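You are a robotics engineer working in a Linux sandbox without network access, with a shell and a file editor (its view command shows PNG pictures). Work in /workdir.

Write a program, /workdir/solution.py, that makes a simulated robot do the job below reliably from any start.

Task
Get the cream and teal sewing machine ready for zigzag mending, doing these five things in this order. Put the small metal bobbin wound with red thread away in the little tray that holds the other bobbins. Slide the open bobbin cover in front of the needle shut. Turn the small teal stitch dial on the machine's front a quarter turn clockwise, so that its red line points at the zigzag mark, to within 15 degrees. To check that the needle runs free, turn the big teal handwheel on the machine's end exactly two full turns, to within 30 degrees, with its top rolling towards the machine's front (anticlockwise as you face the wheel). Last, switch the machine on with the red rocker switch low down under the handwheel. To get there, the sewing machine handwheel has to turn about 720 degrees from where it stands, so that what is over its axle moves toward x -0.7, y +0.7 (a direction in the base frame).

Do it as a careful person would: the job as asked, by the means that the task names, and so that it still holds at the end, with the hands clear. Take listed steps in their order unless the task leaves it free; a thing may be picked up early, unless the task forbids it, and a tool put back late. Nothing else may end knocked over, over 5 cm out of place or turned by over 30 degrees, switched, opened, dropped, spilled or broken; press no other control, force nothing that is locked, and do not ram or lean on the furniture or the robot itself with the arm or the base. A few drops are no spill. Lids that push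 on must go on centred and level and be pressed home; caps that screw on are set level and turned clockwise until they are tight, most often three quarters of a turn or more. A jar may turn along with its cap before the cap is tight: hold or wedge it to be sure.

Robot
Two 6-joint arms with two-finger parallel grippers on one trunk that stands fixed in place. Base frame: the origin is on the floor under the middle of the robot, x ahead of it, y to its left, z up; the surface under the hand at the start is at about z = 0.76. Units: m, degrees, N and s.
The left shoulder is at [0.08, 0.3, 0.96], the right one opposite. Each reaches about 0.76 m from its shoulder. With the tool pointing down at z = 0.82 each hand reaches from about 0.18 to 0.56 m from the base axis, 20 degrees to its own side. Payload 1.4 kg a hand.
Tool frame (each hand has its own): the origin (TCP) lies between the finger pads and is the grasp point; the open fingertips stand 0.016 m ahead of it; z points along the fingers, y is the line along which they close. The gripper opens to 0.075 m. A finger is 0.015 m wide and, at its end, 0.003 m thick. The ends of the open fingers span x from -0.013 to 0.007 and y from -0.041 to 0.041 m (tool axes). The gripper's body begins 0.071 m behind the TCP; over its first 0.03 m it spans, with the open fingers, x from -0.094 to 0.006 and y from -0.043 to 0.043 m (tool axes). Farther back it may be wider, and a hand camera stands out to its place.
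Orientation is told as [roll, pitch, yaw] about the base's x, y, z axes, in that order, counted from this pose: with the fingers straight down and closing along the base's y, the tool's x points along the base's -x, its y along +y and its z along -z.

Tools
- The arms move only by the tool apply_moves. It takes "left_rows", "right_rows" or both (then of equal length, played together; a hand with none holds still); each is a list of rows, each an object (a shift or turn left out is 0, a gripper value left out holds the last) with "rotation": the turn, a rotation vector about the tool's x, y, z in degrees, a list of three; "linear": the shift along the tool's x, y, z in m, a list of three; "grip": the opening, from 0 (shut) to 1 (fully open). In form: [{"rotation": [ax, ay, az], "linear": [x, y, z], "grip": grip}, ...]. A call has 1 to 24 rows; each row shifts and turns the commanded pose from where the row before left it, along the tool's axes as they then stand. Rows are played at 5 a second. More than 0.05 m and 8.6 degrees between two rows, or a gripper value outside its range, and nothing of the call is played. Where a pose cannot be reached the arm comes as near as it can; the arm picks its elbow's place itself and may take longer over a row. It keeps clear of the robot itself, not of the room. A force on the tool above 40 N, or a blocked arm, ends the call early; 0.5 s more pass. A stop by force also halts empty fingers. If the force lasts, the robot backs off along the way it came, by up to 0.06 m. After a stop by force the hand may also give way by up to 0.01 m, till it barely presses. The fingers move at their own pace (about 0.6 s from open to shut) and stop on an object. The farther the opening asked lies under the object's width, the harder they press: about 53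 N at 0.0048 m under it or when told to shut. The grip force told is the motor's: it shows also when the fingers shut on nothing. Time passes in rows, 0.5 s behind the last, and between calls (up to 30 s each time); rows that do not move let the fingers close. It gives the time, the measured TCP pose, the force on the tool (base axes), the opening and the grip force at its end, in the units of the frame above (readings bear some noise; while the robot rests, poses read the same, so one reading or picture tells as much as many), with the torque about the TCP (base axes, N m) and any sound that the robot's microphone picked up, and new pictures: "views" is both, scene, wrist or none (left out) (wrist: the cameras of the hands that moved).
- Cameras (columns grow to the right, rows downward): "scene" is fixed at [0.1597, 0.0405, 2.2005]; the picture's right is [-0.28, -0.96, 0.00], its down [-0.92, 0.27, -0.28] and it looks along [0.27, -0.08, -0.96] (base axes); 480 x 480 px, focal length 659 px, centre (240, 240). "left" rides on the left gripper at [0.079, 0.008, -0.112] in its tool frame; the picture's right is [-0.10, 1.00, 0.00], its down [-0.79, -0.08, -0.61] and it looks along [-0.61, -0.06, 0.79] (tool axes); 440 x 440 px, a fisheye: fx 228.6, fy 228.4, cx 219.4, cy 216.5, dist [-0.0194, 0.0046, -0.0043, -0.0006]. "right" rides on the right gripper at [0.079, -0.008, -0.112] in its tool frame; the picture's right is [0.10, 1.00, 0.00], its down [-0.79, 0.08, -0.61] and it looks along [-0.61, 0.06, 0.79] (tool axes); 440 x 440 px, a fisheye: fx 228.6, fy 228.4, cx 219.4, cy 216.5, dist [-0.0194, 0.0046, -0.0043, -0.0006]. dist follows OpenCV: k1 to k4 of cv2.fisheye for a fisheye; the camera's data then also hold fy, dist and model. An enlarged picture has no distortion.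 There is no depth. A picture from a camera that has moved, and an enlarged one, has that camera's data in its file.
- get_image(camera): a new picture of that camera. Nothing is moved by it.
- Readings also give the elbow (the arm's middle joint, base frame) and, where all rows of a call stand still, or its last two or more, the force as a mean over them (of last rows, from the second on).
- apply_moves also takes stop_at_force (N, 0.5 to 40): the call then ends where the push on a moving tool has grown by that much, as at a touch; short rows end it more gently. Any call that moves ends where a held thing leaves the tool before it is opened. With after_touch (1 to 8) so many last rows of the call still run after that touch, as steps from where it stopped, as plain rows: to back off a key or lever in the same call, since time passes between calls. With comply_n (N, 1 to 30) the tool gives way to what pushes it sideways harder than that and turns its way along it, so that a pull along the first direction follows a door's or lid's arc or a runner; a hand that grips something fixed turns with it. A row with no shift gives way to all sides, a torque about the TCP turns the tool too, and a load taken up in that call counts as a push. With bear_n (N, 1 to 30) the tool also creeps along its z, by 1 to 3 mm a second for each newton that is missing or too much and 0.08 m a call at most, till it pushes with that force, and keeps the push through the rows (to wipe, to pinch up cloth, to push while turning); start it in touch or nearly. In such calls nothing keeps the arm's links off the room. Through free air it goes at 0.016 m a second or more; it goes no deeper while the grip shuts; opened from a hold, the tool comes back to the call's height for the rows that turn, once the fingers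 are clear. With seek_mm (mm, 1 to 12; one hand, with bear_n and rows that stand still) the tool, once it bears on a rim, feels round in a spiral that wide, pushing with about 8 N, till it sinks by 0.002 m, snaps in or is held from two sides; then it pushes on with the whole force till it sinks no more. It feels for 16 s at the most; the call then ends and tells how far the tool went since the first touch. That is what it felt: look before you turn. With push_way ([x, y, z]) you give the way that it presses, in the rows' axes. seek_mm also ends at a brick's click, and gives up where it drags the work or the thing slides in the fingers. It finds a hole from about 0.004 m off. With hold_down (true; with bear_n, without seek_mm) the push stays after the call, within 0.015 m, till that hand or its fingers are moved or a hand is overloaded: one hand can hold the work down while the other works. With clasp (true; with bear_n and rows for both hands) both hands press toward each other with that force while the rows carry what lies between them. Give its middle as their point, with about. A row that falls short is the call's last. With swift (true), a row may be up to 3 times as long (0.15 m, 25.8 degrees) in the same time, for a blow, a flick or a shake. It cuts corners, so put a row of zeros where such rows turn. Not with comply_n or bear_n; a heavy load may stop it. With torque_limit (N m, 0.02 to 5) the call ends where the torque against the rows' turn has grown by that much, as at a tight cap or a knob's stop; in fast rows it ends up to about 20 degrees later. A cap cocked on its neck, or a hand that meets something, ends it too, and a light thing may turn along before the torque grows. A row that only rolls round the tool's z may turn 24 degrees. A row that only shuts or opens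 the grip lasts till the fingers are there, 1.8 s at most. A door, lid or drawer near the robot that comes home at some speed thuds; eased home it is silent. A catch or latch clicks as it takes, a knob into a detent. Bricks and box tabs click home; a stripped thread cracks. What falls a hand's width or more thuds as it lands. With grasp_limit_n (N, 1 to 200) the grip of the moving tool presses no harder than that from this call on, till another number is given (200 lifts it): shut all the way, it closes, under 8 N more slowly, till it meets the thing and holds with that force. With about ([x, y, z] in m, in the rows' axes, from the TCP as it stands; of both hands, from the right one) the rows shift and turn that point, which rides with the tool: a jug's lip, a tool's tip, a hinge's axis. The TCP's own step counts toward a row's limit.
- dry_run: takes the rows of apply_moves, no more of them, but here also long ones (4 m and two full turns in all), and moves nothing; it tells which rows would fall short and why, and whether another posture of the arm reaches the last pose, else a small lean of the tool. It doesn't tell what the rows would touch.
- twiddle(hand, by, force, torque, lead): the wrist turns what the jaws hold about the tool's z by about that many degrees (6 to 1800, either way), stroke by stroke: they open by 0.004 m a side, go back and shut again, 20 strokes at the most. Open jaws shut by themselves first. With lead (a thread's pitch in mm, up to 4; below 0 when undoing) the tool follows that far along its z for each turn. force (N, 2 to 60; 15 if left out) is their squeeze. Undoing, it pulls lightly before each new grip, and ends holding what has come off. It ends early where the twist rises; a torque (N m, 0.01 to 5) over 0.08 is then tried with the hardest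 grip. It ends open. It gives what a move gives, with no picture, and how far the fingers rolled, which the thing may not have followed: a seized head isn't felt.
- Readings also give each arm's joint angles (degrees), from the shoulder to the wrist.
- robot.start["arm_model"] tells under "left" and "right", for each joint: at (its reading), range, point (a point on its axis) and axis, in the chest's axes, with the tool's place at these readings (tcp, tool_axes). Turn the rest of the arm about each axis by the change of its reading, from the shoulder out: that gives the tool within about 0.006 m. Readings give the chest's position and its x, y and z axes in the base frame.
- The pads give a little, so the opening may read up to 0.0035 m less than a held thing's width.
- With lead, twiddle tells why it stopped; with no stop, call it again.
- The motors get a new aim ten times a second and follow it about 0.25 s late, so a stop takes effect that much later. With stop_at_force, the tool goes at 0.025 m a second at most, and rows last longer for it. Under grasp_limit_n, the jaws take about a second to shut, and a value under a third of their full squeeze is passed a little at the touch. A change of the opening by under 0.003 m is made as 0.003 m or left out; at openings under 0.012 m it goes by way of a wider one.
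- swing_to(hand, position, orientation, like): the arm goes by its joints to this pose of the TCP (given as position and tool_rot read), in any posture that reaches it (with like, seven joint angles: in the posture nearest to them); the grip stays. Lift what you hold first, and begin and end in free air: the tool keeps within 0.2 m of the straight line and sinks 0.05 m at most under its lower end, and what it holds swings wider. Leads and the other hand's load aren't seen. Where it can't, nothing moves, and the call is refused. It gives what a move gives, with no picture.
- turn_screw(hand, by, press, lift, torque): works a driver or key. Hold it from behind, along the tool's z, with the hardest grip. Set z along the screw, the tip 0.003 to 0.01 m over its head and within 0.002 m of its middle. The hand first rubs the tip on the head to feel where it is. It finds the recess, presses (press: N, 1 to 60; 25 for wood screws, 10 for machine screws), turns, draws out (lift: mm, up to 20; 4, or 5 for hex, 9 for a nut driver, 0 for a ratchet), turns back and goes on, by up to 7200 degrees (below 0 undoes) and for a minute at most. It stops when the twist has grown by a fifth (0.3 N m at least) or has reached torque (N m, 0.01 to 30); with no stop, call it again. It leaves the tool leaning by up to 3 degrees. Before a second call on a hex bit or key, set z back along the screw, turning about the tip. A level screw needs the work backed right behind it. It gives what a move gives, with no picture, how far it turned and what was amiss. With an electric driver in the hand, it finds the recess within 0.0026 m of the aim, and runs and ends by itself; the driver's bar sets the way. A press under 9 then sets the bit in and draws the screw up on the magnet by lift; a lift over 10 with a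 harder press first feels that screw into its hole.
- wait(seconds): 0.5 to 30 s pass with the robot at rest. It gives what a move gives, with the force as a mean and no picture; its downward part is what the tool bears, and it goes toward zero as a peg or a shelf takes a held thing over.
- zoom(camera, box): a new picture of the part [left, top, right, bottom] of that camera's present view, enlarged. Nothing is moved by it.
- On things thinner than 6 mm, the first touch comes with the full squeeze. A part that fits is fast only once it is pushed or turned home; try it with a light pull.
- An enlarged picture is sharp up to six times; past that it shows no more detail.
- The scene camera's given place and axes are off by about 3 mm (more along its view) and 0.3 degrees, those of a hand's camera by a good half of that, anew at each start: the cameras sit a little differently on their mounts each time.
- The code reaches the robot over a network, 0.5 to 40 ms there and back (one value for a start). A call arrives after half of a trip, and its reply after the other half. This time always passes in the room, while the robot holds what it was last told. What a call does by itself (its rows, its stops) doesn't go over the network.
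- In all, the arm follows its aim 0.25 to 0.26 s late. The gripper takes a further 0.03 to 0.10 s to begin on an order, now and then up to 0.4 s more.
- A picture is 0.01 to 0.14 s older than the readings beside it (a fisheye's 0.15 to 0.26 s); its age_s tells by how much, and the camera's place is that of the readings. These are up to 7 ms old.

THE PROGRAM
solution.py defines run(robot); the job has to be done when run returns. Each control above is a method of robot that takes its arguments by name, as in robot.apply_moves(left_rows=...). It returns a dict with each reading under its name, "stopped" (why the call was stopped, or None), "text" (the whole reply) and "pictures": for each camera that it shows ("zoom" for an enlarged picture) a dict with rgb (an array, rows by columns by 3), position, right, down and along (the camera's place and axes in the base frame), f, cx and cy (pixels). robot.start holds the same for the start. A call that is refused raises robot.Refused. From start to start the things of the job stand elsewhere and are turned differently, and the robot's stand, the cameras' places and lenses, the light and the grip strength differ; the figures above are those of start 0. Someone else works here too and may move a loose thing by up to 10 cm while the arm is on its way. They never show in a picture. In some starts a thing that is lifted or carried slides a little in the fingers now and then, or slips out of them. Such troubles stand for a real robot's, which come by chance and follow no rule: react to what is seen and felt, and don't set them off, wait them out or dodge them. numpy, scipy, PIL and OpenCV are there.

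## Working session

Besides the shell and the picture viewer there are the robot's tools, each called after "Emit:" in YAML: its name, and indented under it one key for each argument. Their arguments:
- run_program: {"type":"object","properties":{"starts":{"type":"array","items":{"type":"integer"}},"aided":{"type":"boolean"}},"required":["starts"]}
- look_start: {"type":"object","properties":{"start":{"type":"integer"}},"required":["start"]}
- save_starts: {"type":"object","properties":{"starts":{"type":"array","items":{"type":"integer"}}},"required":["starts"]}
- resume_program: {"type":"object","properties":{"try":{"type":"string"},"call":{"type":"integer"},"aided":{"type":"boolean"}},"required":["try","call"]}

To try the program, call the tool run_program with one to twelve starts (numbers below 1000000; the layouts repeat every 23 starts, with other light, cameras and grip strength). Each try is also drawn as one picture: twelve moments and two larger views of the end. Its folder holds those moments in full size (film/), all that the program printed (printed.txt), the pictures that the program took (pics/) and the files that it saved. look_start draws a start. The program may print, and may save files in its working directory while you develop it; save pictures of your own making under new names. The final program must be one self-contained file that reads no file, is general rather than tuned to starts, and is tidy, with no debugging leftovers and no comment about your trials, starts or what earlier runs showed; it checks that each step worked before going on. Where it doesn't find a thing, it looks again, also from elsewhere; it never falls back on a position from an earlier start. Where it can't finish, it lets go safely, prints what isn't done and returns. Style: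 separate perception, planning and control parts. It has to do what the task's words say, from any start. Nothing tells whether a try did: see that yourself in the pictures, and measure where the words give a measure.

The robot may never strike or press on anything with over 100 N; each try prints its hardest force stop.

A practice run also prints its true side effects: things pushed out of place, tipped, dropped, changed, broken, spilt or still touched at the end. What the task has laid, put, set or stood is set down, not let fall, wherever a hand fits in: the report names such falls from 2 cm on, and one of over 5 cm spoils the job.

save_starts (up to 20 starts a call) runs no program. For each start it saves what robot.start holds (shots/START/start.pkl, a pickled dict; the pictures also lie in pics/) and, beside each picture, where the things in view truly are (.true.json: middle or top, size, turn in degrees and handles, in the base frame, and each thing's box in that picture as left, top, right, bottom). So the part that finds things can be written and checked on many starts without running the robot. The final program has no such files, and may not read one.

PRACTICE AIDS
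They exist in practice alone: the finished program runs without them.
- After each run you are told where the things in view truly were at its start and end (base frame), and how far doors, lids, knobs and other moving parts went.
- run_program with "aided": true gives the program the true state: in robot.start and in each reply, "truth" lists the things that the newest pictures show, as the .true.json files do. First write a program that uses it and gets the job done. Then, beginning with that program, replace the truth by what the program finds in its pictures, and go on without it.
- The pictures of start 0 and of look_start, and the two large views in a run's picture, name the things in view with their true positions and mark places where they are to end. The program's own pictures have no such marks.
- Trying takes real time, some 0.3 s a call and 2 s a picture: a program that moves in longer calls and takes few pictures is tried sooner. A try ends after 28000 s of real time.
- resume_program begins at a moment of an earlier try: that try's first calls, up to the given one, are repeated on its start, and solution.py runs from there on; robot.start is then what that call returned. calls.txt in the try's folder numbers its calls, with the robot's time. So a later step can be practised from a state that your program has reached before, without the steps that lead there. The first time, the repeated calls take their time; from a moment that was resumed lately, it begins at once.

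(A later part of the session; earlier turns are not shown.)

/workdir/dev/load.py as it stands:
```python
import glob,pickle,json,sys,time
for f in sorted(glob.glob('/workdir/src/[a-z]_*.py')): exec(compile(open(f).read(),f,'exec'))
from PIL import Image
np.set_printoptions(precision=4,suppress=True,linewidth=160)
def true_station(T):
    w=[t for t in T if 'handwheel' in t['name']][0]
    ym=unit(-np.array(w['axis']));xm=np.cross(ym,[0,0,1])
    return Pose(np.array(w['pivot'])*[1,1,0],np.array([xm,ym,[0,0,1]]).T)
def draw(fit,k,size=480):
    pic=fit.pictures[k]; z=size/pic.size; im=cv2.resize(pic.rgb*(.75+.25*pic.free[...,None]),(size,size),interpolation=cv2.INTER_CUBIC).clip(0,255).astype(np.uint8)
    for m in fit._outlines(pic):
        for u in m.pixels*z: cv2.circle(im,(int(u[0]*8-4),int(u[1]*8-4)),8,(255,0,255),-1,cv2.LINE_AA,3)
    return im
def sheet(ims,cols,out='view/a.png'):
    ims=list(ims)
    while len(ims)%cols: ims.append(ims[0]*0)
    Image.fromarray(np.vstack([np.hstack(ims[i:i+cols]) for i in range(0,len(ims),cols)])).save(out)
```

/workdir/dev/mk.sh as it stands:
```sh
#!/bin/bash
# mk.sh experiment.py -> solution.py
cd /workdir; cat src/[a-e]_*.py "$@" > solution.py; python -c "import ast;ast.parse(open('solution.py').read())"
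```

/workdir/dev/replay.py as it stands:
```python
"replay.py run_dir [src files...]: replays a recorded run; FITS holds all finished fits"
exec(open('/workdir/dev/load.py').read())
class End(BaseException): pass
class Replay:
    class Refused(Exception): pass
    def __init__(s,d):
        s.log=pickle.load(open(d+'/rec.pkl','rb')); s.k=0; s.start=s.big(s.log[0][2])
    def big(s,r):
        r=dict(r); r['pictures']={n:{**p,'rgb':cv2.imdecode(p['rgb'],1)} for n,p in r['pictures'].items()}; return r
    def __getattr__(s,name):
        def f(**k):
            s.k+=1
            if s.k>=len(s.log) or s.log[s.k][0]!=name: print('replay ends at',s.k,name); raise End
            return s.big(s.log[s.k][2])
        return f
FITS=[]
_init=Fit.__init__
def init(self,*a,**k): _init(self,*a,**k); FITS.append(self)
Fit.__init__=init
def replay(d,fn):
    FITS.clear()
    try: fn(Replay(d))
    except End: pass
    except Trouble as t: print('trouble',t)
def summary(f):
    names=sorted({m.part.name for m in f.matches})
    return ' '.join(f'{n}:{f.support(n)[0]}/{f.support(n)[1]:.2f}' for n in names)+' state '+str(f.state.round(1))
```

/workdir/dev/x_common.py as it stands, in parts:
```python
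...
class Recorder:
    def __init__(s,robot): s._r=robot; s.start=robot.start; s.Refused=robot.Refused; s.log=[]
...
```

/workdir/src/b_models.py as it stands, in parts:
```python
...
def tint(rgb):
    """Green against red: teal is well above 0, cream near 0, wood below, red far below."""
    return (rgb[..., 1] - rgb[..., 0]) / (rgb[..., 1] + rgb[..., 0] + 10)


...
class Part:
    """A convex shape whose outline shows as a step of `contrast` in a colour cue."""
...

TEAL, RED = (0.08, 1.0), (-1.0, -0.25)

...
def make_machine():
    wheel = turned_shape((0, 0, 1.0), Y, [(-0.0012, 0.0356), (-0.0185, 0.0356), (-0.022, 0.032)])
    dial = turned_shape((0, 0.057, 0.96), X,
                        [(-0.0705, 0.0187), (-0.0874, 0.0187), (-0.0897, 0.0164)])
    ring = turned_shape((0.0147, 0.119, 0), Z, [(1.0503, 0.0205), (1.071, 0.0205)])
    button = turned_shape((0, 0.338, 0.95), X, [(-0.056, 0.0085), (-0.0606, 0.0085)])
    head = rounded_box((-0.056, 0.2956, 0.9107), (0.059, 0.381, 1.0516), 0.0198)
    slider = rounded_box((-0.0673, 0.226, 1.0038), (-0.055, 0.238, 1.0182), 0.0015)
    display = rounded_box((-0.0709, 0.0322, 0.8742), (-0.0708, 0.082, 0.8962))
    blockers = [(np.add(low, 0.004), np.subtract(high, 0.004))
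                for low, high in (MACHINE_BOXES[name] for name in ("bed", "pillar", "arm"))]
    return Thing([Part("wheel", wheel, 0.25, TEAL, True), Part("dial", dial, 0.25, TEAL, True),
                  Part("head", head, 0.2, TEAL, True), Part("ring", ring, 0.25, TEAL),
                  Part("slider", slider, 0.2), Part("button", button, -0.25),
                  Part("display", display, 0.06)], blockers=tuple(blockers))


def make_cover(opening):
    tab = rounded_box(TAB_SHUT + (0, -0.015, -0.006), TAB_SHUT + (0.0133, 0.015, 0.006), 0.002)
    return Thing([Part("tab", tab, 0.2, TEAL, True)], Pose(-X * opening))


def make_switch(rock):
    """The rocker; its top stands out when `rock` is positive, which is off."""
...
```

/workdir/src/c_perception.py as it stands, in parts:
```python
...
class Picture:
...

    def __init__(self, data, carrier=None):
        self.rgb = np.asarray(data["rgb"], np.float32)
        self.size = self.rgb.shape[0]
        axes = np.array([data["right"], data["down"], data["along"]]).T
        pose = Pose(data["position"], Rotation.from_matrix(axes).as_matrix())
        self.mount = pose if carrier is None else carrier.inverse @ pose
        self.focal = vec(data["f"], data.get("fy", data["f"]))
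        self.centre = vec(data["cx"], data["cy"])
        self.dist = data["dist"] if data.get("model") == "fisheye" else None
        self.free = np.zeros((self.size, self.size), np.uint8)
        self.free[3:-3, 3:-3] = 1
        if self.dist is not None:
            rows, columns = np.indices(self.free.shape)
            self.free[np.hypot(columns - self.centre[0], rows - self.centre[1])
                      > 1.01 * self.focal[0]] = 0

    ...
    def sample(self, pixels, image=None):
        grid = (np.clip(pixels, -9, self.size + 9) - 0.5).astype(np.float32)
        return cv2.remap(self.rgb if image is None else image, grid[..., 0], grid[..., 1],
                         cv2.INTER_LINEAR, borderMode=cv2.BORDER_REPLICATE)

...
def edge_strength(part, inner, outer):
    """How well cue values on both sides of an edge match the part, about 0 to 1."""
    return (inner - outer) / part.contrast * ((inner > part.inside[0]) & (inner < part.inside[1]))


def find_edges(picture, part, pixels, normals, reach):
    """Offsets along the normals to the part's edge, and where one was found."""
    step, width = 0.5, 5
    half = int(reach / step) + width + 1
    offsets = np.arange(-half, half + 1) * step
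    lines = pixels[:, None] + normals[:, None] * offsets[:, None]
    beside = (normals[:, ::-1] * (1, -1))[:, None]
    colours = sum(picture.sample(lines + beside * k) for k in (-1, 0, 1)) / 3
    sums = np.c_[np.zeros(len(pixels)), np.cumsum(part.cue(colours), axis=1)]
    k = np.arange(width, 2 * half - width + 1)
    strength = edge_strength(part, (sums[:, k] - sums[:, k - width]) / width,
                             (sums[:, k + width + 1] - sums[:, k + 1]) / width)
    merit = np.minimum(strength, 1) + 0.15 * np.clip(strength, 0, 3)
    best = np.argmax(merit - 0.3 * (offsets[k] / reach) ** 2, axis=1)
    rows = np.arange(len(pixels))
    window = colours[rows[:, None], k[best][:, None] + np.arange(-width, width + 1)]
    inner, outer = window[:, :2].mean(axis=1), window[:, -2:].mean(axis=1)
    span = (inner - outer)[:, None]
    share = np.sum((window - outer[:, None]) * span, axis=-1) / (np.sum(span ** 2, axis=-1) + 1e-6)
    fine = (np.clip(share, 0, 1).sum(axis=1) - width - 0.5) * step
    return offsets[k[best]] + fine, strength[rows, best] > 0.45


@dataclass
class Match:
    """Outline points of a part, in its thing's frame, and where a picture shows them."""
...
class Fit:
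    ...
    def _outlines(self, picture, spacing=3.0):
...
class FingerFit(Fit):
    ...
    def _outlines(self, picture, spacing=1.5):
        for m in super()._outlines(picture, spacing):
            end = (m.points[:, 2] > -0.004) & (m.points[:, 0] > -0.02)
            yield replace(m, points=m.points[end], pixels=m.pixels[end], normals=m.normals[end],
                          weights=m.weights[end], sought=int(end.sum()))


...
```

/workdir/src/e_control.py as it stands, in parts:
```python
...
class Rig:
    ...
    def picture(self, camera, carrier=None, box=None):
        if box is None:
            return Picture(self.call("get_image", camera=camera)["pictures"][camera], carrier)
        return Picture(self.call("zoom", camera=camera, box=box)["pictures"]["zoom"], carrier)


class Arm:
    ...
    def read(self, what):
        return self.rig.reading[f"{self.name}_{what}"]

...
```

Emit:
run_program:
  starts: [21,9]
  aided: true

```text
start 21: the program ran to its end; ended at 9 s after 8 calls; force stops 0; side effects: none; picture: runs/010_start21/film.png
truly, at the start (base frame, m): bobbin middle [0.443, 0.195, 0.766], turned 89.0 degrees; bobbin tray top [0.42, 0.32, 0.763], turned 180.0 degrees; sewing machine bobbin cover middle [0.543, 0.29, 0.837], slid to 0.042 (shut 0.0, open 0.042); sewing machine stitch dial middle [0.59, 0.007, 0.96], turned to 0.0 degrees (shut 0.0, open 180.0); sewing machine handwheel middle [0.67, -0.062, 1.0], turned to -0.0 degrees (shut 0.0, open 360.0); sewing machine power switch middle [0.65, -0.054, 0.805], turned to -7.0 degrees (shut -7.0, open 7.0); bobbin middle [0.369, 0.3, 0.77], turned 90.0 degrees; bobbin middle [0.403, 0.34, 0.77], turned 90.0 degrees; bobbin middle [0.437, 0.3, 0.77], turned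 90.0 degrees; bobbin middle [0.369, 0.34, 0.77], turned 90.0 degrees; bobbin tray middle [0.42, 0.32, 0.766], turned 180.0 degrees; thread spool middle [0.412, -0.22, 0.786], turned -180.0 degrees; bobbin middle [0.437, 0.34, 0.77], turned 90.0 degrees; bobbin middle [0.471, 0.3, 0.77], turned 90.0 degrees; bobbin middle [0.471, 0.34, 0.77], turned 90.0 degrees; thread spool middle [0.432, -0.17, 0.786], turned -180.0 degrees
truly, at the end (base frame, m): bobbin middle [0.443, 0.195, 0.766], turned 89.0 degrees; bobbin tray top [0.42, 0.32, 0.763], turned 180.0 degrees; sewing machine bobbin cover middle [0.543, 0.29, 0.837], slid to 0.042 (shut 0.0, open 0.042); sewing machine stitch dial middle [0.59, 0.007, 0.96], turned to 0.0 degrees (shut 0.0, open 180.0); sewing machine handwheel middle [0.67, -0.062, 1.0], turned to -0.0 degrees (shut 0.0, open 360.0); sewing machine power switch middle [0.65, -0.054, 0.805], turned to -7.0 degrees (shut -7.0, open 7.0); bobbin middle [0.369, 0.3, 0.77], turned 90.0 degrees; bobbin middle [0.403, 0.34, 0.77], turned 90.0 degrees; bobbin middle [0.437, 0.3, 0.77], turned 90.0 degrees; bobbin middle [0.369, 0.34, 0.77], turned 90.0 degrees; bobbin tray middle [0.42, 0.32, 0.766], turned 180.0 degrees; bobbin middle [0.437, 0.34, 0.77], turned 90.0 degrees; bobbin middle [0.471, 0.3, 0.77], turned 90.0 degrees; bobbin middle [0.471, 0.34, 0.77], turned 90.0 degrees; folded top middle [0.749, -0.232, 0.836], turned -84.0 degrees; sewing machine start button middle [0.612, 0.288, 0.95], slid to -0.0 (shut 0.0, open 0.002)
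truly, parts that move: sewing machine bobbin cover slides from 0 (shut) to 42 (open) mm: 42 at the start, 42 to 42 on the way, 42 at the end; sewing machine stitch dial turns from 0 (shut) to 180 (open) degrees: 0 at the start, 0 to 0 on the way, 0 at the end; sewing machine handwheel turns from 0 (shut) to 360 (open) degrees: -0 at the start, -0 to -0 on the way, -0 at the end; sewing machine power switch turns from -7 (shut) to 7 (open) degrees: -7 at the start, -7 to -7 on the way, -7 at the end; sewing machine start button slides from 0 (shut) to 2 (open) mm: -0 at the start, -0 to -0 on the way, -0 at the end
WheelGrip(tilt=-10, first=-45.0, last=45.0)
count 0.0 0.0 [-0.0] 6.8
, line 1189, in main
    TurnHandwheel(rig).do()
    ~~~~~~~~~~~~~~~~~~~~~^^
  File "solution.py", line 1179, in do
    self.turn(grip, np.clip(self.GOAL - self.turned, -self.BATCH, self.BATCH))
    ~~~~~~~~~^^^^^^^^^^^^^^^^^^^^^^^^^^^^^^^^^^^^^^^^^^^^^^^^^^^^^^^^^^^^^^^^^
  File "solution.py", line 1162, in turn
    arm.line_up(grip.pose(start, self.STAND_OFF), WHEEL_FACE, ["wheel"])
    ~~~~~~~~~~~^^^^^^^^^^^^^^^^^^^^^^^^^^^^^^^^^^^^^^^^^^^^^^^^^^^^^^^^^
  File "solution.py", line 1072, in line_up
    raise Trouble(f"lost sight of the {names[0]}")
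<run_path>.Trouble: lost sight of the wheel

start 9: the program ran to its end; ended at 20 s after 11 calls; force stops 0; side effects: none; picture: runs/010_start9/film.png
truly, at the start (base frame, m): bobbin middle [0.544, 0.181, 0.766], turned -101.0 degrees; bobbin tray top [0.52, 0.32, 0.763], turned 180.0 degrees; sewing machine bobbin cover middle [0.643, 0.29, 0.837], slid to 0.042 (shut 0.0, open 0.042); sewing machine stitch dial middle [0.69, 0.007, 0.96], turned to 0.0 degrees (shut 0.0, open 180.0); sewing machine handwheel middle [0.77, -0.062, 1.0], turned to -0.0 degrees (shut 0.0, open 360.0); sewing machine power switch middle [0.75, -0.054, 0.805], turned to -7.0 degrees (shut -7.0, open 7.0); bobbin middle [0.469, 0.3, 0.77], turned 90.0 degrees; bobbin middle [0.469, 0.34, 0.77], turned 90.0 degrees; bobbin middle [0.503, 0.34, 0.77], turned 90.0 degrees; thread spool middle [0.512, -0.22, 0.786], turned -180.0 degrees; bobbin tray middle [0.52, 0.32, 0.766], turned 180.0 degrees; bobbin middle [0.537, 0.3, 0.77], turned 90.0 degrees; bobbin middle [0.537, 0.34, 0.77], turned 90.0 degrees; bobbin middle [0.571, 0.3, 0.77], turned 90.0 degrees; thread spool middle [0.532, -0.17, 0.786], turned -180.0 degrees; bobbin middle [0.571, 0.34, 0.77], turned 90.0 degrees
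truly, at the end (base frame, m): bobbin middle [0.544, 0.181, 0.766], turned -101.0 degrees; bobbin tray top [0.52, 0.32, 0.763], turned 180.0 degrees; sewing machine bobbin cover middle [0.643, 0.29, 0.837], slid to 0.042 (shut 0.0, open 0.042); sewing machine stitch dial middle [0.69, 0.007, 0.96], turned to 0.0 degrees (shut 0.0, open 180.0); sewing machine handwheel middle [0.77, -0.062, 1.0], turned to -0.0 degrees (shut 0.0, open 360.0); sewing machine power switch middle [0.75, -0.054, 0.805], turned to -7.0 degrees (shut -7.0, open 7.0); bobbin middle [0.469, 0.3, 0.77], turned 90.0 degrees; bobbin middle [0.469, 0.34, 0.77], turned 90.0 degrees; bobbin middle [0.503, 0.34, 0.77], turned 90.0 degrees; bobbin tray middle [0.52, 0.32, 0.766], turned 180.0 degrees; bobbin middle [0.537, 0.3, 0.77], turned 90.0 degrees; bobbin middle [0.537, 0.34, 0.77], turned 90.0 degrees; bobbin middle [0.571, 0.3, 0.77], turned 90.0 degrees; bobbin middle [0.571, 0.34, 0.77], turned 90.0 degrees; sewing machine middle [0.77, 0.16, 0.915], turned -90.0 degrees; folded top middle [0.849, -0.232, 0.836], turned -84.0 degrees
truly, parts that move: sewing machine bobbin cover slides from 0 (shut) to 42 (open) mm: 42 at the start, 42 to 42 on the way, 42 at the end; sewing machine stitch dial turns from 0 (shut) to 180 (open) degrees: 0 at the start, 0 to 0 on the way, 0 at the end; sewing machine handwheel turns from 0 (shut) to 360 (open) degrees: -0 at the start, -0 to -0 on the way, -0 at the end; sewing machine power switch turns from -7 (shut) to 7 (open) degrees: -7 at the start, -7 to -7 on the way, -7 at the end; sewing machine speed slider slides from 0 (shut) to 50 (open) mm: 0 at the start, 0 to 0 on the way, 0 at the end
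WheelGrip(tilt=70, first=-20.0, last=25.0)
count 0.0 0.0 [-0.0] 8.2
, line 1189, in main
    TurnHandwheel(rig).do()
    ~~~~~~~~~~~~~~~~~~~~~^^
  File "solution.py", line 1179, in do
    self.turn(grip, np.clip(self.GOAL - self.turned, -self.BATCH, self.BATCH))
    ~~~~~~~~~^^^^^^^^^^^^^^^^^^^^^^^^^^^^^^^^^^^^^^^^^^^^^^^^^^^^^^^^^^^^^^^^^
  File "solution.py", line 1162, in turn
    arm.line_up(grip.pose(start, self.STAND_OFF), WHEEL_FACE, ["wheel"])
    ~~~~~~~~~~~^^^^^^^^^^^^^^^^^^^^^^^^^^^^^^^^^^^^^^^^^^^^^^^^^^^^^^^^^
  File "solution.py", line 1072, in line_up
    raise Trouble(f"lost sight of the {names[0]}")
<run_path>.Trouble: lost sight of the wheel
```

```bash
cd /workdir; cat > dev/r1.py <<'E'
exec(open('/workdir/dev/replay.py').read())
exec(open('dev/x_common.py').read()); exec(open('dev/x2.py').read())
ims=[]
for d in sys.argv[1:]:
    replay(d,main)
    for f in FITS: print(summary(f))
    ims+=[draw(FITS[-1],0),draw(FITS[-1],1)]
sheet(ims,2)
E
python dev/r1.py runs/010_start21 runs/010_start9
```

```text
WheelGrip(tilt=-10, first=-45.0, last=45.0)
count 0.0 0.0 [-0.0] 6.8
trouble lost sight of the wheel
dial:21/0.55 ring:14/0.48 wheel:68/0.71 state [-0.2 -0.3 -0.4  0.2  1.  -0.7]
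dial:3/0.50 wheel:40/0.42 state [ 0.1  0.5 -0.  -0.5 -0.3  0.4]
WheelGrip(tilt=70, first=-20.0, last=25.0)
count 0.0 0.0 [-0.0] 8.2
trouble lost sight of the wheel
dial:1/0.09 ring:11/0.50 wheel:76/0.79 state [ 0.9 -0.2 -1.3  0.2  0.5 -0.3]
dial:27/0.56 display:44/0.96 ring:26/0.62 wheel:30/0.31 state [ 0.1 -0.4 -0.5  0.2  0.7  0.1]
```

View /workdir/view/a.png

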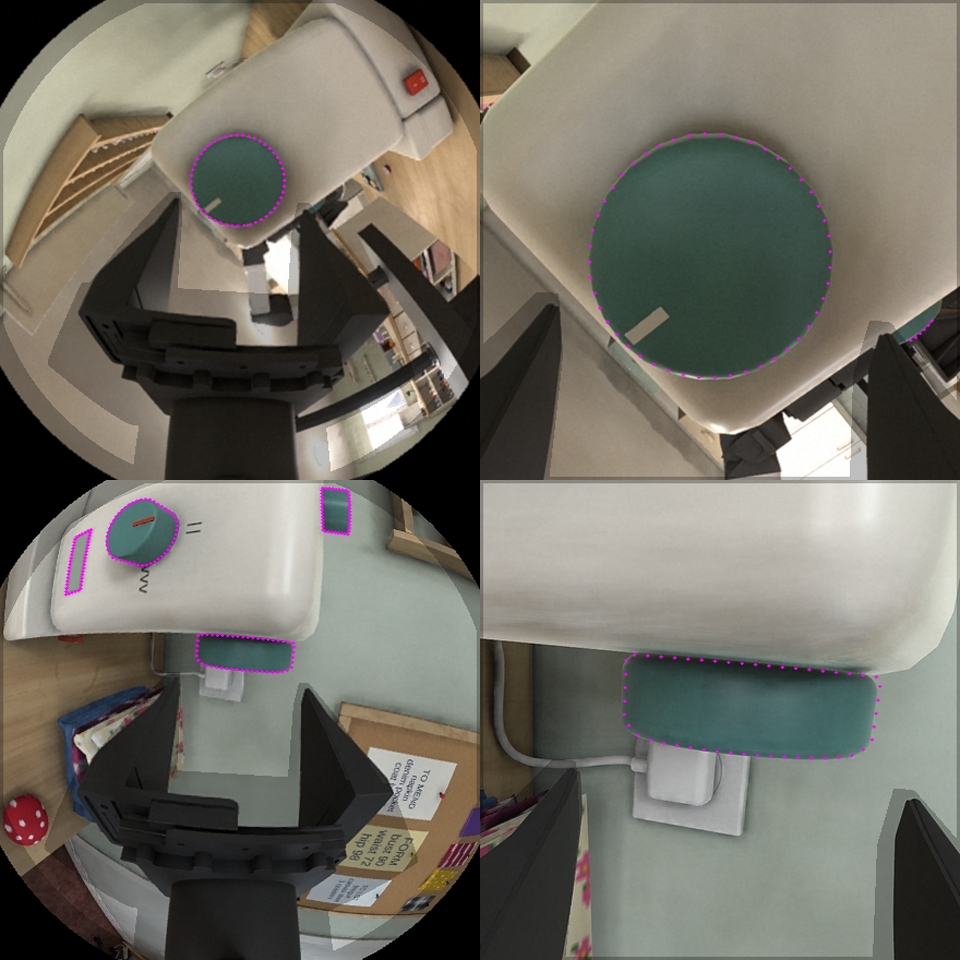

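```bash
cd /workdir; cat >> dev/r1.py <<'E'
for d in sys.argv[1:]:
    replay(d,main); f=FITS[-1]
    for p in f.pictures:
        for m in f._outlines(p):
            if m.part.name!='wheel': continue
            off=np.array([-4,-2,-1,0,1,2,4]); c=p.sample(m.pixels[::4,None]+m.normals[::4,None]*off[:,None])
            o,fd=find_edges(p,m.part,m.pixels,m.normals,2*p.focal[0]/228)
            print(np.c_[tint(c).round(2),o[::4].round(1),fd[::4],c[:,1].round(),c[:,-2].round()])
E
python dev/r1.py runs/010_start21 runs/010_start9 | tail -54
```

```text
WheelGrip(tilt=-10, first=-45.0, last=45.0)
count 0.0 0.0 [-0.0] 6.8
trouble lost sight of the wheel
[[  0.14   0.12   0.09   0.04   0.    -0.02  -0.04  -0.3    0.    64.    83.    70.   101.    96.    80.  ]
 [  0.14   0.12   0.08   0.04   0.    -0.01  -0.02  -0.2    0.    63.    81.    69.   105.   102.    92.  ]
 [  0.15   0.12   0.07   0.03   0.    -0.01  -0.02  -1.2    0.    67.    87.    73.   106.   103.    93.  ]
 [  0.15   0.11   0.05   0.01  -0.01  -0.03  -0.03  -1.1    0.    60.    76.    63.    96.    91.    81.  ]
 [  0.14   0.13   0.1    0.05   0.01  -0.01  -0.02  -0.     0.    60.    79.    70.    97.    95.    84.  ]
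 [  0.14   0.13   0.09   0.04   0.    -0.02  -0.03   0.1    1.    58.    77.    67.    96.    92.    81.  ]
 [  0.13   0.11   0.09   0.03  -0.01  -0.04  -0.05  -0.1    1.    56.    71.    62.    91.    84.    72.  ]
 [  0.14   0.11   0.09   0.04   0.    -0.03  -0.05  -0.2    1.    57.    73.    64.    88.    83.    69.  ]
 [  0.14   0.12   0.08   0.03  -0.01  -0.04  -0.05  -0.     1.    53.    69.    58.    86.    79.    68.  ]
 [  0.13   0.1    0.05   0.01  -0.02  -0.05  -0.06  -0.5    1.    53.    66.    55.   112.   102.    86.  ]
 [  0.14   0.12   0.08   0.03  -0.    -0.01   0.01   0.     1.    52.    67.    56.   160.   156.   140.  ]
 [  0.14   0.12   0.07   0.01  -0.02  -0.04  -0.04   0.2    1.    54.    70.    57.   161.   150.   127.  ]]
[[  0.14   0.12   0.08   0.04  -0.    -0.02  -0.03  -0.4    0.    66.    85.    69.   106.   101.    83.  ]
 [  0.14   0.11   0.09   0.05   0.02  -0.01  -0.02  -0.1    0.    65.    83.    70.   117.   115.   100.  ]
 [  0.11   0.04   0.02   0.01  -0.    -0.02  -0.03  -2.3    0.    91.    99.    85.    93.    89.    75.  ]
 [  0.08   0.03   0.01  -0.01  -0.01  -0.03  -0.04  -2.6    0.    91.    96.    82.    75.    70.    57.  ]
 [  0.13   0.12   0.09   0.06   0.02  -0.01  -0.03   0.5    0.    57.    73.    63.   109.   107.    95.  ]
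 [  0.12   0.12   0.12   0.09   0.05   0.01  -0.02   0.8    0.    60.    78.    66.    96.    98.    85.  ]
 [  0.12   0.1    0.1    0.06   0.01  -0.01  -0.04   0.9    0.    57.    71.    61.    96.    93.    79.  ]
 [  0.12   0.11   0.1    0.08   0.04   0.    -0.05   0.4    0.    66.    84.    75.   108.   109.    95.  ]
 [  0.12   0.1    0.08   0.06   0.03   0.    -0.05  -0.4    0.    63.    79.    70.   107.   107.    92.  ]
 [  0.12   0.08   0.04   0.01  -0.    -0.02  -0.05  -0.8    0.    69.    81.    72.   151.   146.   130.  ]
 [  0.13   0.12   0.1    0.06   0.01  -0.02  -0.04   0.8    0.    65.    83.    72.   176.   168.   148.  ]
 [  0.14   0.13   0.1    0.04  -0.01  -0.03  -0.04   0.4    1.    61.    81.    67.   172.   161.   140.  ]]
WheelGrip(tilt=70, first=-20.0, last=25.0)
count 0.0 0.0 [-0.0] 8.2
trouble lost sight of the wheel
[[  0.16   0.12   0.09   0.06   0.03   0.02   0.02   0.3    0.    54.    70.    65.    83.    87.    78.  ]
 [  0.04   0.02   0.02   0.02   0.02   0.01   0.02  -0.6    0.    57.    59.    54.    77.    80.    72.  ]
 [  0.15   0.13   0.12   0.06   0.02   0.01   0.     0.8    0.    27.    37.    34.   120.   123.   117.  ]
 [  0.15   0.14   0.15   0.12   0.04   0.03   0.01   0.7    0.    26.    36.    34.   118.   125.   117.  ]
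 [  0.15   0.15   0.11   0.06   0.03   0.02   0.01   0.7    0.    26.    37.    36.   128.   134.   126.  ]
 [  0.18   0.17   0.14   0.08   0.03   0.02   0.01   0.5    1.    38.    55.    52.   128.   134.   125.  ]
 [  0.15   0.09   0.05   0.04   0.03   0.03   0.03  -1.5    0.    89.   108.   101.   136.   145.   136.  ]
 [  0.15   0.1    0.07   0.04   0.04   0.03   0.02  -1.1    0.    97.   119.   112.   138.   146.   137.  ]
 [  0.2    0.18   0.16   0.09   0.04   0.03   0.03   0.2    1.    61.    91.    88.   134.   143.   134.  ]
 [  0.2    0.17   0.15   0.1    0.06   0.04   0.03   0.7    0.    67.    96.    95.   116.   126.   118.  ]
 [  0.21   0.21   0.18   0.08   0.03   0.01   0.01   0.3    1.    60.    94.    92.   126.   130.   128.  ]
 [  0.19   0.17   0.13   0.05   0.02   0.    -0.     0.1    1.    56.    80.    77.   144.   145.   144.  ]]
[[  0.12   0.11   0.1    0.08   0.06   0.04   0.03   1.1    0.    61.    77.    70.    83.    91.    79.  ]
 [  0.03   0.02   0.01   0.01   0.01   0.     0.01   1.1    0.    81.    84.    79.    79.    79.    69.  ]
 [  0.1    0.07   0.05   0.03   0.01   0.03   0.07   0.2    0.    30.    35.    32.    56.    60.    56.  ]
 [  0.11   0.06   0.03   0.01   0.02   0.06   0.09  -3.     0.    28.    32.    30.    56.    63.    59.  ]
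 [  0.1    0.06   0.04   0.04   0.05   0.06   0.09  -1.2    0.    30.    34.    31.    65.    74.    70.  ]
 [  0.12   0.08   0.06   0.04   0.04   0.06   0.08  -0.5    0.    39.    47.    43.    82.    92.    87.  ]
 [  0.07   0.03   0.03   0.03   0.03   0.03   0.03  -3.9    0.   147.   156.   147.   146.   155.   145.  ]
 [  0.11   0.07   0.05   0.03   0.03   0.03   0.03  -2.3    0.   125.   146.   137.   149.   158.   148.  ]
 [  0.18   0.16   0.14   0.11   0.07   0.04   0.03   0.9    0.    73.   103.    99.   136.   147.   139.  ]
 [  0.18   0.17   0.17   0.15   0.09   0.05   0.03   1.2    0.    69.    99.    99.   125.   139.   132.  ]
 [  0.19   0.18   0.17   0.14   0.08   0.03   0.01   1.2    1.    62.    92.    91.   110.   118.   117.  ]
 [  0.17   0.15   0.13   0.08   0.03   0.    -0.     0.4    1.    64.    87.    84.   132.   132.   129.  ]]
```

```bash
cd /workdir; python - <<'E'
p='src/c_perception.py'; s=open(p).read()
a=s.index('    step, width = 0.5, 5'); b=s.index('@dataclass\nclass Match')
s=s[:a]+'''    step, blur, width = 0.5 if picture.dist is not None or picture.whole else 0.75, 2, 6
    half = int(reach / step) + width + 1
    offsets = np.arange(-half, half + 1) * step
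    lines = pixels[:, None] + normals[:, None] * offsets[:, None]
    beside = (normals[:, ::-1] * (1, -1))[:, None]
    colours = sum(picture.sample(lines + beside * k) for k in (-1, 0, 1)) / 3
    sums = np.c_[np.zeros(len(pixels)), np.cumsum(part.cue(colours), axis=1)]
    k = np.arange(width, 2 * half - width + 1)
    strength = edge_strength(part, (sums[:, k - blur + 1] - sums[:, k - width]) / (width - blur + 1),
                             (sums[:, k + width + 1] - sums[:, k + blur]) / (width - blur + 1))
    merit = np.minimum(strength, 1) + 0.15 * np.clip(strength, 0, 3)
    best = np.argmax(merit - 0.3 * (offsets[k] / reach) ** 2, axis=1)
    rows = np.arange(len(pixels))
    window = colours[rows[:, None], k[best][:, None] + np.arange(-width, width + 1)]
    inner, outer = window[:, :2].mean(axis=1), window[:, -2:].mean(axis=1)
    span = (inner - outer)[:, None]
    share = np.sum((window - outer[:, None]) * span, axis=-1) / (np.sum(span ** 2, axis=-1) + 1e-6)
    fine = (np.clip(share, 0, 1).sum(axis=1) - width - 0.5) * step
    return offsets[k[best]] + fine, strength[rows, best] > 0.45


'''+s[b:]
s=s.replace("step, blur, width = 0.5 if picture.dist is not None or picture.whole else 0.75, 2, 6","step, blur, width = picture.grain / 2, 2, 6")
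s=s.replace('''    def __init__(self, data, carrier=None):
''','''    def __init__(self, data, carrier=None, grain=1.0):
        self.grain = grain
''')
open(p,'w').write(s)
p='src/e_control.py'; s=open(p).read()
s=s.replace('''["pictures"]["zoom"], carrier)''','''["pictures"]["zoom"], carrier, 1.5)''')
open(p,'w').write(s)
p='src/b_models.py'; s=open(p).read()
s=s.replace('''[Part("wheel", wheel, 0.25, TEAL, True), Part("dial", dial, 0.25, TEAL, True),
                  Part("head", head, 0.2, TEAL, True), Part("ring", ring, 0.25, TEAL),
                  Part("slider", slider, 0.2), Part("button", button, -0.25),
                  Part("display", display, 0.06)], blockers=tuple(blockers))''','''[Part("wheel", wheel, 0.17, TEAL, True), Part("dial", dial, 0.17, TEAL, True),
                  Part("head", head, 0.17, TEAL, True), Part("ring", ring, 0.17, TEAL),
                  Part("slider", slider, 0.17), Part("button", button, -0.25),
                  Part("display", display, 0.06), *make_switch(0).parts], blockers=tuple(blockers))''')
s=s.replace('Part("tab", tab, 0.2, TEAL','Part("tab", tab, 0.17, TEAL').replace("TEAL, RED = (0.08, 1.0)","TEAL, RED = (0.06, 1.0)")
open(p,'w').write(s)
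E
sed -i '/^for d in sys.argv\[1:\]:$/{x;s/^/x/;/xx/{x;Q};x}' dev/r1.py; cat dev/r1.py; python dev/r1.py runs/010_start21 runs/010_start9; dev/mk.sh dev/x_common.py dev/x2.py
```

```text
exec(open('/workdir/dev/replay.py').read())
exec(open('dev/x_common.py').read()); exec(open('dev/x2.py').read())
ims=[]
for d in sys.argv[1:]:
    replay(d,main)
    for f in FITS: print(summary(f))
    ims+=[draw(FITS[-1],0),draw(FITS[-1],1)]
sheet(ims,2)
WheelGrip(tilt=-10, first=-45.0, last=45.0)
count 0.0 0.0 [-0.0] 6.8
replay ends at 9 apply_moves
dial:27/0.69 ring:21/0.72 switch:20/0.95 wheel:91/0.95 state [-0.2 -0.3 -0.3  0.2  1.1 -0.8]
dial:7/1.00 switch:23/0.96 wheel:88/0.92 state [ 0.2  0.4 -0.3 -0.1  0.1  0.5]
WheelGrip(tilt=70, first=-20.0, last=25.0)
count 0.0 0.0 [-0.0] 8.2
replay ends at 12 apply_moves
dial:7/0.64 ring:17/0.85 switch:22/1.00 wheel:95/0.99 state [ 0.8 -0.1 -1.1  0.3  1.5 -0.4]
dial:34/0.71 display:44/0.96 ring:41/0.98 switch:11/0.61 wheel:79/0.82 state [ 0.1 -0.4 -0.5  0.  -0.3  0.1]
```

Emit:
run_program:
  starts: [21,9]
  aided: true

```text
start 21: the program ran to its end; ended at 161 s after 134 calls; force stops 0; side effects: none; picture: runs/011_start21/film.png
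truly, at the start (base frame, m): bobbin middle [0.443, 0.195, 0.766], turned 89.0 degrees; bobbin tray top [0.42, 0.32, 0.763], turned 180.0 degrees; sewing machine bobbin cover middle [0.543, 0.29, 0.837], slid to 0.042 (shut 0.0, open 0.042); sewing machine stitch dial middle [0.59, 0.007, 0.96], turned to 0.0 degrees (shut 0.0, open 180.0); sewing machine handwheel middle [0.67, -0.062, 1.0], turned to -0.0 degrees (shut 0.0, open 360.0); sewing machine power switch middle [0.65, -0.054, 0.805], turned to -7.0 degrees (shut -7.0, open 7.0); bobbin middle [0.369, 0.3, 0.77], turned 90.0 degrees; bobbin middle [0.403, 0.34, 0.77], turned 90.0 degrees; bobbin middle [0.437, 0.3, 0.77], turned 90.0 degrees; bobbin middle [0.369, 0.34, 0.77], turned 90.0 degrees; bobbin tray middle [0.42, 0.32, 0.766], turned 180.0 degrees; thread spool middle [0.412, -0.22, 0.786], turned -180.0 degrees; bobbin middle [0.437, 0.34, 0.77], turned 90.0 degrees; bobbin middle [0.471, 0.3, 0.77], turned 90.0 degrees; bobbin middle [0.471, 0.34, 0.77], turned 90.0 degrees; thread spool middle [0.432, -0.17, 0.786], turned -180.0 degrees
truly, at the end (base frame, m): bobbin middle [0.443, 0.195, 0.766], turned 89.0 degrees; bobbin tray top [0.42, 0.32, 0.763], turned 180.0 degrees; sewing machine bobbin cover middle [0.543, 0.29, 0.837], slid to 0.042 (shut 0.0, open 0.042); sewing machine stitch dial middle [0.59, 0.007, 0.96], turned to 0.0 degrees (shut 0.0, open 180.0); sewing machine handwheel middle [0.67, -0.062, 1.0], turned to 722.3 degrees (shut 0.0, open 360.0); sewing machine power switch middle [0.65, -0.054, 0.805], turned to -7.0 degrees (shut -7.0, open 7.0); bobbin middle [0.369, 0.3, 0.77], turned 90.0 degrees; bobbin middle [0.403, 0.34, 0.77], turned 90.0 degrees; bobbin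 middle [0.437, 0.3, 0.77], turned 90.0 degrees; bobbin middle [0.369, 0.34, 0.77], turned 90.0 degrees; bobbin tray middle [0.42, 0.32, 0.766], turned 180.0 degrees; bobbin middle [0.437, 0.34, 0.77], turned 90.0 degrees; bobbin middle [0.471, 0.3, 0.77], turned 90.0 degrees; bobbin middle [0.471, 0.34, 0.77], turned 90.0 degrees; folded top middle [0.749, -0.232, 0.836], turned -84.0 degrees; sewing machine start button middle [0.612, 0.288, 0.95], slid to -0.0 (shut 0.0, open 0.002)
truly, parts that move: sewing machine bobbin cover slides from 0 (shut) to 42 (open) mm: 42 at the start, 42 to 42 on the way, 42 at the end; sewing machine stitch dial turns from 0 (shut) to 180 (open) degrees: 0 at the start, 0 to 0 on the way, 0 at the end; sewing machine handwheel turns from 0 (shut) to 360 (open) degrees: -0 at the start, -0 to 722.3 on the way, 722.3 at the end; sewing machine power switch turns from -7 (shut) to 7 (open) degrees: -7 at the start, -7 to -7 on the way, -7 at the end; sewing machine start button slides from 0 (shut) to 2 (open) mm: -0 at the start, -0 to -0 on the way, -0 at the end
WheelGrip(tilt=-10, first=-45.0, last=45.0)
count 0.0 0.0 [-0.0] 6.8
in [-1.3 -0.9 -5.3] [ 0.5  4.3 -2. ]
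in [ 1.1 -1.1 -6.2] [ 1.1  4.6 -0.1]
  gap 0.071 [ 1.7 -1.9  0.7] [ 1.7 -1.5  0.5] 87 [-3.3  1.3 -1.8] [-8.5, 0.0, 1.4]
  gap 0.0716 [-0.4  0.8 -2.2] [-0.9 -0.2 -1.7] 173 [-5.8  1.2 -3. ] [-10.0, -0.7, 0.6]
  gap 0.071 [ 0.6 -0.1 -2.7] [ 0.7 -0.3 -2.9] 261 [-5.   0.6 -2.1] [1.5, -1.4, -1.0]
out [ 3.1 -1.8 -0.7] [-0.2  4.1  0.4]
count 248.0 261.1 [248.4] 47.8
in [-1.  -1.8 -5.3] [ 0.5  4.1 -1.9]
in [ 2.6 -4.2 -6.5] [1.4 4.6 0.1]
  gap 0.0716 [ 4.5 -1.6 -1.9] [ 3.3 -1.3 -2. ] 86 [-2.2  1.8 -3.8] [-7.4, -1.4, 2.0]
  gap 0.071 [-0.5  0.1 -2.8] [-0.8 -1.2 -3. ] 173 [-6.4  2.  -4. ] [-9.0, 0.3, 2.3]
  gap 0.0716 [-0.   0.2 -2.2] [-0.2 -1.  -1.8] 260 [-6.5  2.3 -2. ] [-15.5, -0.2, 3.8]
out [ 3.  -1.1 -0.7] [-0.3  4.5  0.7]
count 488.1 259.6 [489.2] 96.3
in [-1.5 -0.6 -4.3] [ 0.5  4.1 -1.9]
in [ 3.4 -1.1 -5.6] [1.  4.5 4.3]
  gap 0.071 [ 4.8 -1.6  0.1] [ 4.6 -2.3  0.4] 76 [ 0.2  2.  -3.9] [-4.0, 0.1, 2.6]
  gap 0.0718 [-0.2  0.3 -2.1] [-0.5 -1.1 -2.6] 151 [-5.4  1.4 -2.4] [-5.7, -1.5, 0.4]
  gap 0.0718 [-1.7 -1.  -3. ] [-1.3 -1.4 -3.3] 230 [-6.3  1.9 -2.7] [-8.6, -0.8, 1.4]
out [ 2.3 -1.2 -0.9] [-1.3 -0.   0.1]
count 702.1 230.1 [701.6] 143.8
in [-0.8  0.6 -3.9] [ 1.2  4.2 -1.4]
in [ 3.  -3.3 -3.7] [ 1.1  4.5 -0.2]
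  gap 0.071 [ 3.6 -0.1 -3.2] [ 3.6 -1.8 -2.9] 17 [ 2.8 -0.4 -4.5] [-1.9, -0.2, 1.2]
out [ 2.7 -1.  -2.4] [0.8 4.2 0.1]
count 722.5 17.3 [722.3] 160.2

start 9: the program ran to its end; ended at 306 s after 206 calls; force stops 0; side effects: none; picture: runs/011_start9/film.png
truly, at the start (base frame, m): bobbin middle [0.544, 0.181, 0.766], turned -101.0 degrees; bobbin tray top [0.52, 0.32, 0.763], turned 180.0 degrees; sewing machine bobbin cover middle [0.643, 0.29, 0.837], slid to 0.042 (shut 0.0, open 0.042); sewing machine stitch dial middle [0.69, 0.007, 0.96], turned to 0.0 degrees (shut 0.0, open 180.0); sewing machine handwheel middle [0.77, -0.062, 1.0], turned to -0.0 degrees (shut 0.0, open 360.0); sewing machine power switch middle [0.75, -0.054, 0.805], turned to -7.0 degrees (shut -7.0, open 7.0); bobbin middle [0.469, 0.3, 0.77], turned 90.0 degrees; bobbin middle [0.469, 0.34, 0.77], turned 90.0 degrees; bobbin middle [0.503, 0.34, 0.77], turned 90.0 degrees; thread spool middle [0.512, -0.22, 0.786], turned -180.0 degrees; bobbin tray middle [0.52, 0.32, 0.766], turned 180.0 degrees; bobbin middle [0.537, 0.3, 0.77], turned 90.0 degrees; bobbin middle [0.537, 0.34, 0.77], turned 90.0 degrees; bobbin middle [0.571, 0.3, 0.77], turned 90.0 degrees; thread spool middle [0.532, -0.17, 0.786], turned -180.0 degrees; bobbin middle [0.571, 0.34, 0.77], turned 90.0 degrees
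truly, at the end (base frame, m): bobbin middle [0.544, 0.181, 0.766], turned -101.0 degrees; bobbin tray top [0.52, 0.32, 0.763], turned 180.0 degrees; sewing machine bobbin cover middle [0.643, 0.29, 0.837], slid to 0.042 (shut 0.0, open 0.042); sewing machine stitch dial middle [0.69, 0.007, 0.96], turned to 0.0 degrees (shut 0.0, open 180.0); sewing machine handwheel middle [0.77, -0.062, 1.0], turned to 725.7 degrees (shut 0.0, open 360.0); sewing machine power switch middle [0.75, -0.054, 0.805], turned to -7.0 degrees (shut -7.0, open 7.0); bobbin middle [0.469, 0.3, 0.77], turned 90.0 degrees; bobbin middle [0.469, 0.34, 0.77], turned 90.0 degrees; bobbin middle [0.503, 0.34, 0.77], turned 90.0 degrees; bobbin tray middle [0.52, 0.32, 0.766], turned 180.0 degrees; bobbin middle [0.537, 0.3, 0.77], turned 90.0 degrees; bobbin middle [0.537, 0.34, 0.77], turned 90.0 degrees; bobbin middle [0.571, 0.3, 0.77], turned 90.0 degrees; bobbin middle [0.571, 0.34, 0.77], turned 90.0 degrees; folded top middle [0.849, -0.232, 0.836], turned -84.0 degrees; folded shirt middle [0.848, -0.238, 0.813], turned -83.0 degrees
truly, parts that move: sewing machine bobbin cover slides from 0 (shut) to 42 (open) mm: 42 at the start, 42 to 42 on the way, 42 at the end; sewing machine stitch dial turns from 0 (shut) to 180 (open) degrees: 0 at the start, 0 to 0 on the way, 0 at the end; sewing machine handwheel turns from 0 (shut) to 360 (open) degrees: -0 at the start, -0 to 734.5 on the way, 725.7 at the end; sewing machine power switch turns from -7 (shut) to 7 (open) degrees: -7 at the start, -7 to -7 on the way, -7 at the end; sewing machine speed slider slides from 0 (shut) to 50 (open) mm: 0 at the start, 0 to 0 on the way, 0 at the end
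ount 0.0 0.0 [-0.0] 8.1
in [ 10.3  -4.9 -16.8] [ 1.1  4.5 -0.8]
in [  8.   -4.4 -17.9] [ 1.2  3.9 -0.1]
  gap 0.0715 [ 1.  -1.2 -2. ] [ 0.6 -2.3 -1.2] 45 [ 0.8 -1.5 -7.5] [-20.7, -6.3, 1.8]
  gap 0.0713 [-2.2 -0.7 -1.2] [-3.  -2.3 -0.3] 91 [ 0.8 -1.6 -8.4] [-23.9, -6.6, 1.7]
  gap 0.0708 [-3.2 -0.1  0.4] [-1.2 -1.9  0.5] 135 [ 0.1 -1.4 -7.9] [-24.1, -7.2, 1.2]
  gap 0.0708 [-2.1 -0.7 -0.9] [-2.3 -2.  -0.4] 179 [ 0.2 -1.2 -8.3] [-24.4, -6.6, 1.3]
  gap 0.0708 [-1.8 -0.6 -0.9] [-1.2 -2.8 -0.6] 222 [ 0.  -1.6 -8.4] [-20.7, -7.5, 2.0]
  gap 0.071 [-1.4 -0.3 -0.4] [-1.1 -2.4  0.1] 262 [ 0.1 -1.3 -7.6] [-15.5, -5.6, 1.6]
out [ 14.8  -2.3 -13.7] [-0.7  4.8  0.2]
count 234.1 262.2 [236.3] 80.4
in [ 10.4  -4.5 -16.8] [ 1.1  4.5 -0.8]
in [  8.3  -4.3 -18.1] [ 1.1  4.  -0. ]
  gap 0.071 [ 1.2 -1.3 -0.5] [ 1.  -2.3 -0.6] 45 [ 1.5 -1.1 -8.4] [-12.1, -4.6, 0.5]
  gap 0.071 [-3.2 -0.6 -0.4] [-3.4 -1.9  0.9] 89 [-0.5 -1.5 -7.5] [-22.0, -6.6, 1.7]
  gap 0.071 [-3.9 -0.2 -1.3] [-3.6 -1.9 -1. ] 135 [-0.9 -2.2 -8.8] [-19.4, -5.5, 0.7]
  gap 0.071 [-3.  -0.7 -1.3] [-2.7 -2.  -1.1] 179 [-0.7 -1.2 -8.3] [-6.6, -4.4, -0.9]
  gap 0.0711 [-2.6  0.1 -0.8] [-2.3 -2.4 -0.2] 222 [-0.2 -1.8 -7.4] [-21.1, -6.4, 0.6]
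  gap 0.071 [-2.9 -0.4 -1.2] [-2.4 -2.2 -1.1] 262 [-0.4 -1.5 -8. ] [-15.9, -5.7, 0.2]
out [ 14.8  -1.8 -14.7] [-0.4  4.9  1.1]
count 467.5 262.4 [469.4] 152.8
in [ 10.1  -3.7 -16.9] [ 1.1  4.5 -0.8]
in [  8.2  -4.6 -18.1] [ 1.2  4.  -0. ]
  gap 0.0715 [-0.8 -1.3 -1.3] [-0.9 -2.6 -1. ] 43 [-1.2 -1.6 -7.4] [-22.4, -6.5, 1.6]
  gap 0.0713 [-4.2 -0.4 -1.1] [-4.4 -2.  -0.7] 88 [-1.  -1.6 -8.6] [-24.8, -7.0, 1.3]
  gap 0.071 [-4.1 -0.6 -0.3] [-4.1 -2.   0.4] 131 [-2.5 -1.5 -7.4] [-21.9, -7.5, 1.1]
  gap 0.071 [-3.9 -0.9 -1.5] [-3.6 -2.5 -1.3] 174 [-2.  -1.5 -8.8] [-17.2, -6.1, -0.4]
  gap 0.0708 [-4.1 -0.5 -0.8] [-5.4 -2.3 -0.8] 216 [-1.6 -1.7 -8.2] [-16.8, -5.9, -0.9]
  gap 0.0708 [-3.6 -0.3 -1.2] [-3.8 -2.3 -0.3] 255 [-2.7 -1.7 -7.7] [-17.6, -5.6, -0.8]
out [ 14.6  -2.5 -13.9] [-0.7  4.7  0. ]
count 699.9 255.0 [699.9] 222.4
in [ 10.   -2.6 -17.8] [ 1.1  3.7 -1.1]
in [ 11.1  -3.6 -18.2] [1.3 3.6 0.3]
  gap 0.0713 [-1.1 -0.7  0.8] [-0.9 -2.7  1. ] 20 [-1.5 -3.  -3.6] [-22.0, -6.8, 1.4]
out [ 12.7  -0.5 -16.6] [0.3 5.2 2.1]
count 732.0 20.3 [732.6] 261.7
in [ 14.3  -2.2 -16.5] [ 1.2  3.9 -0.6]
in [ 12.1   2.  -18.1] [1.1 4.8 1.9]
  gap 0.0713 [ 3.3 -0.2 -0.7] [ 3.  -2.  -0.7] -11 [ 3.7 -1.   0.8] [8.0, 4.0, 0.4]
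out [ 10.8   0.5 -18.4] [0.7 3.7 0.4]
count 725.5 -10.5 [725.7] 305.6
```

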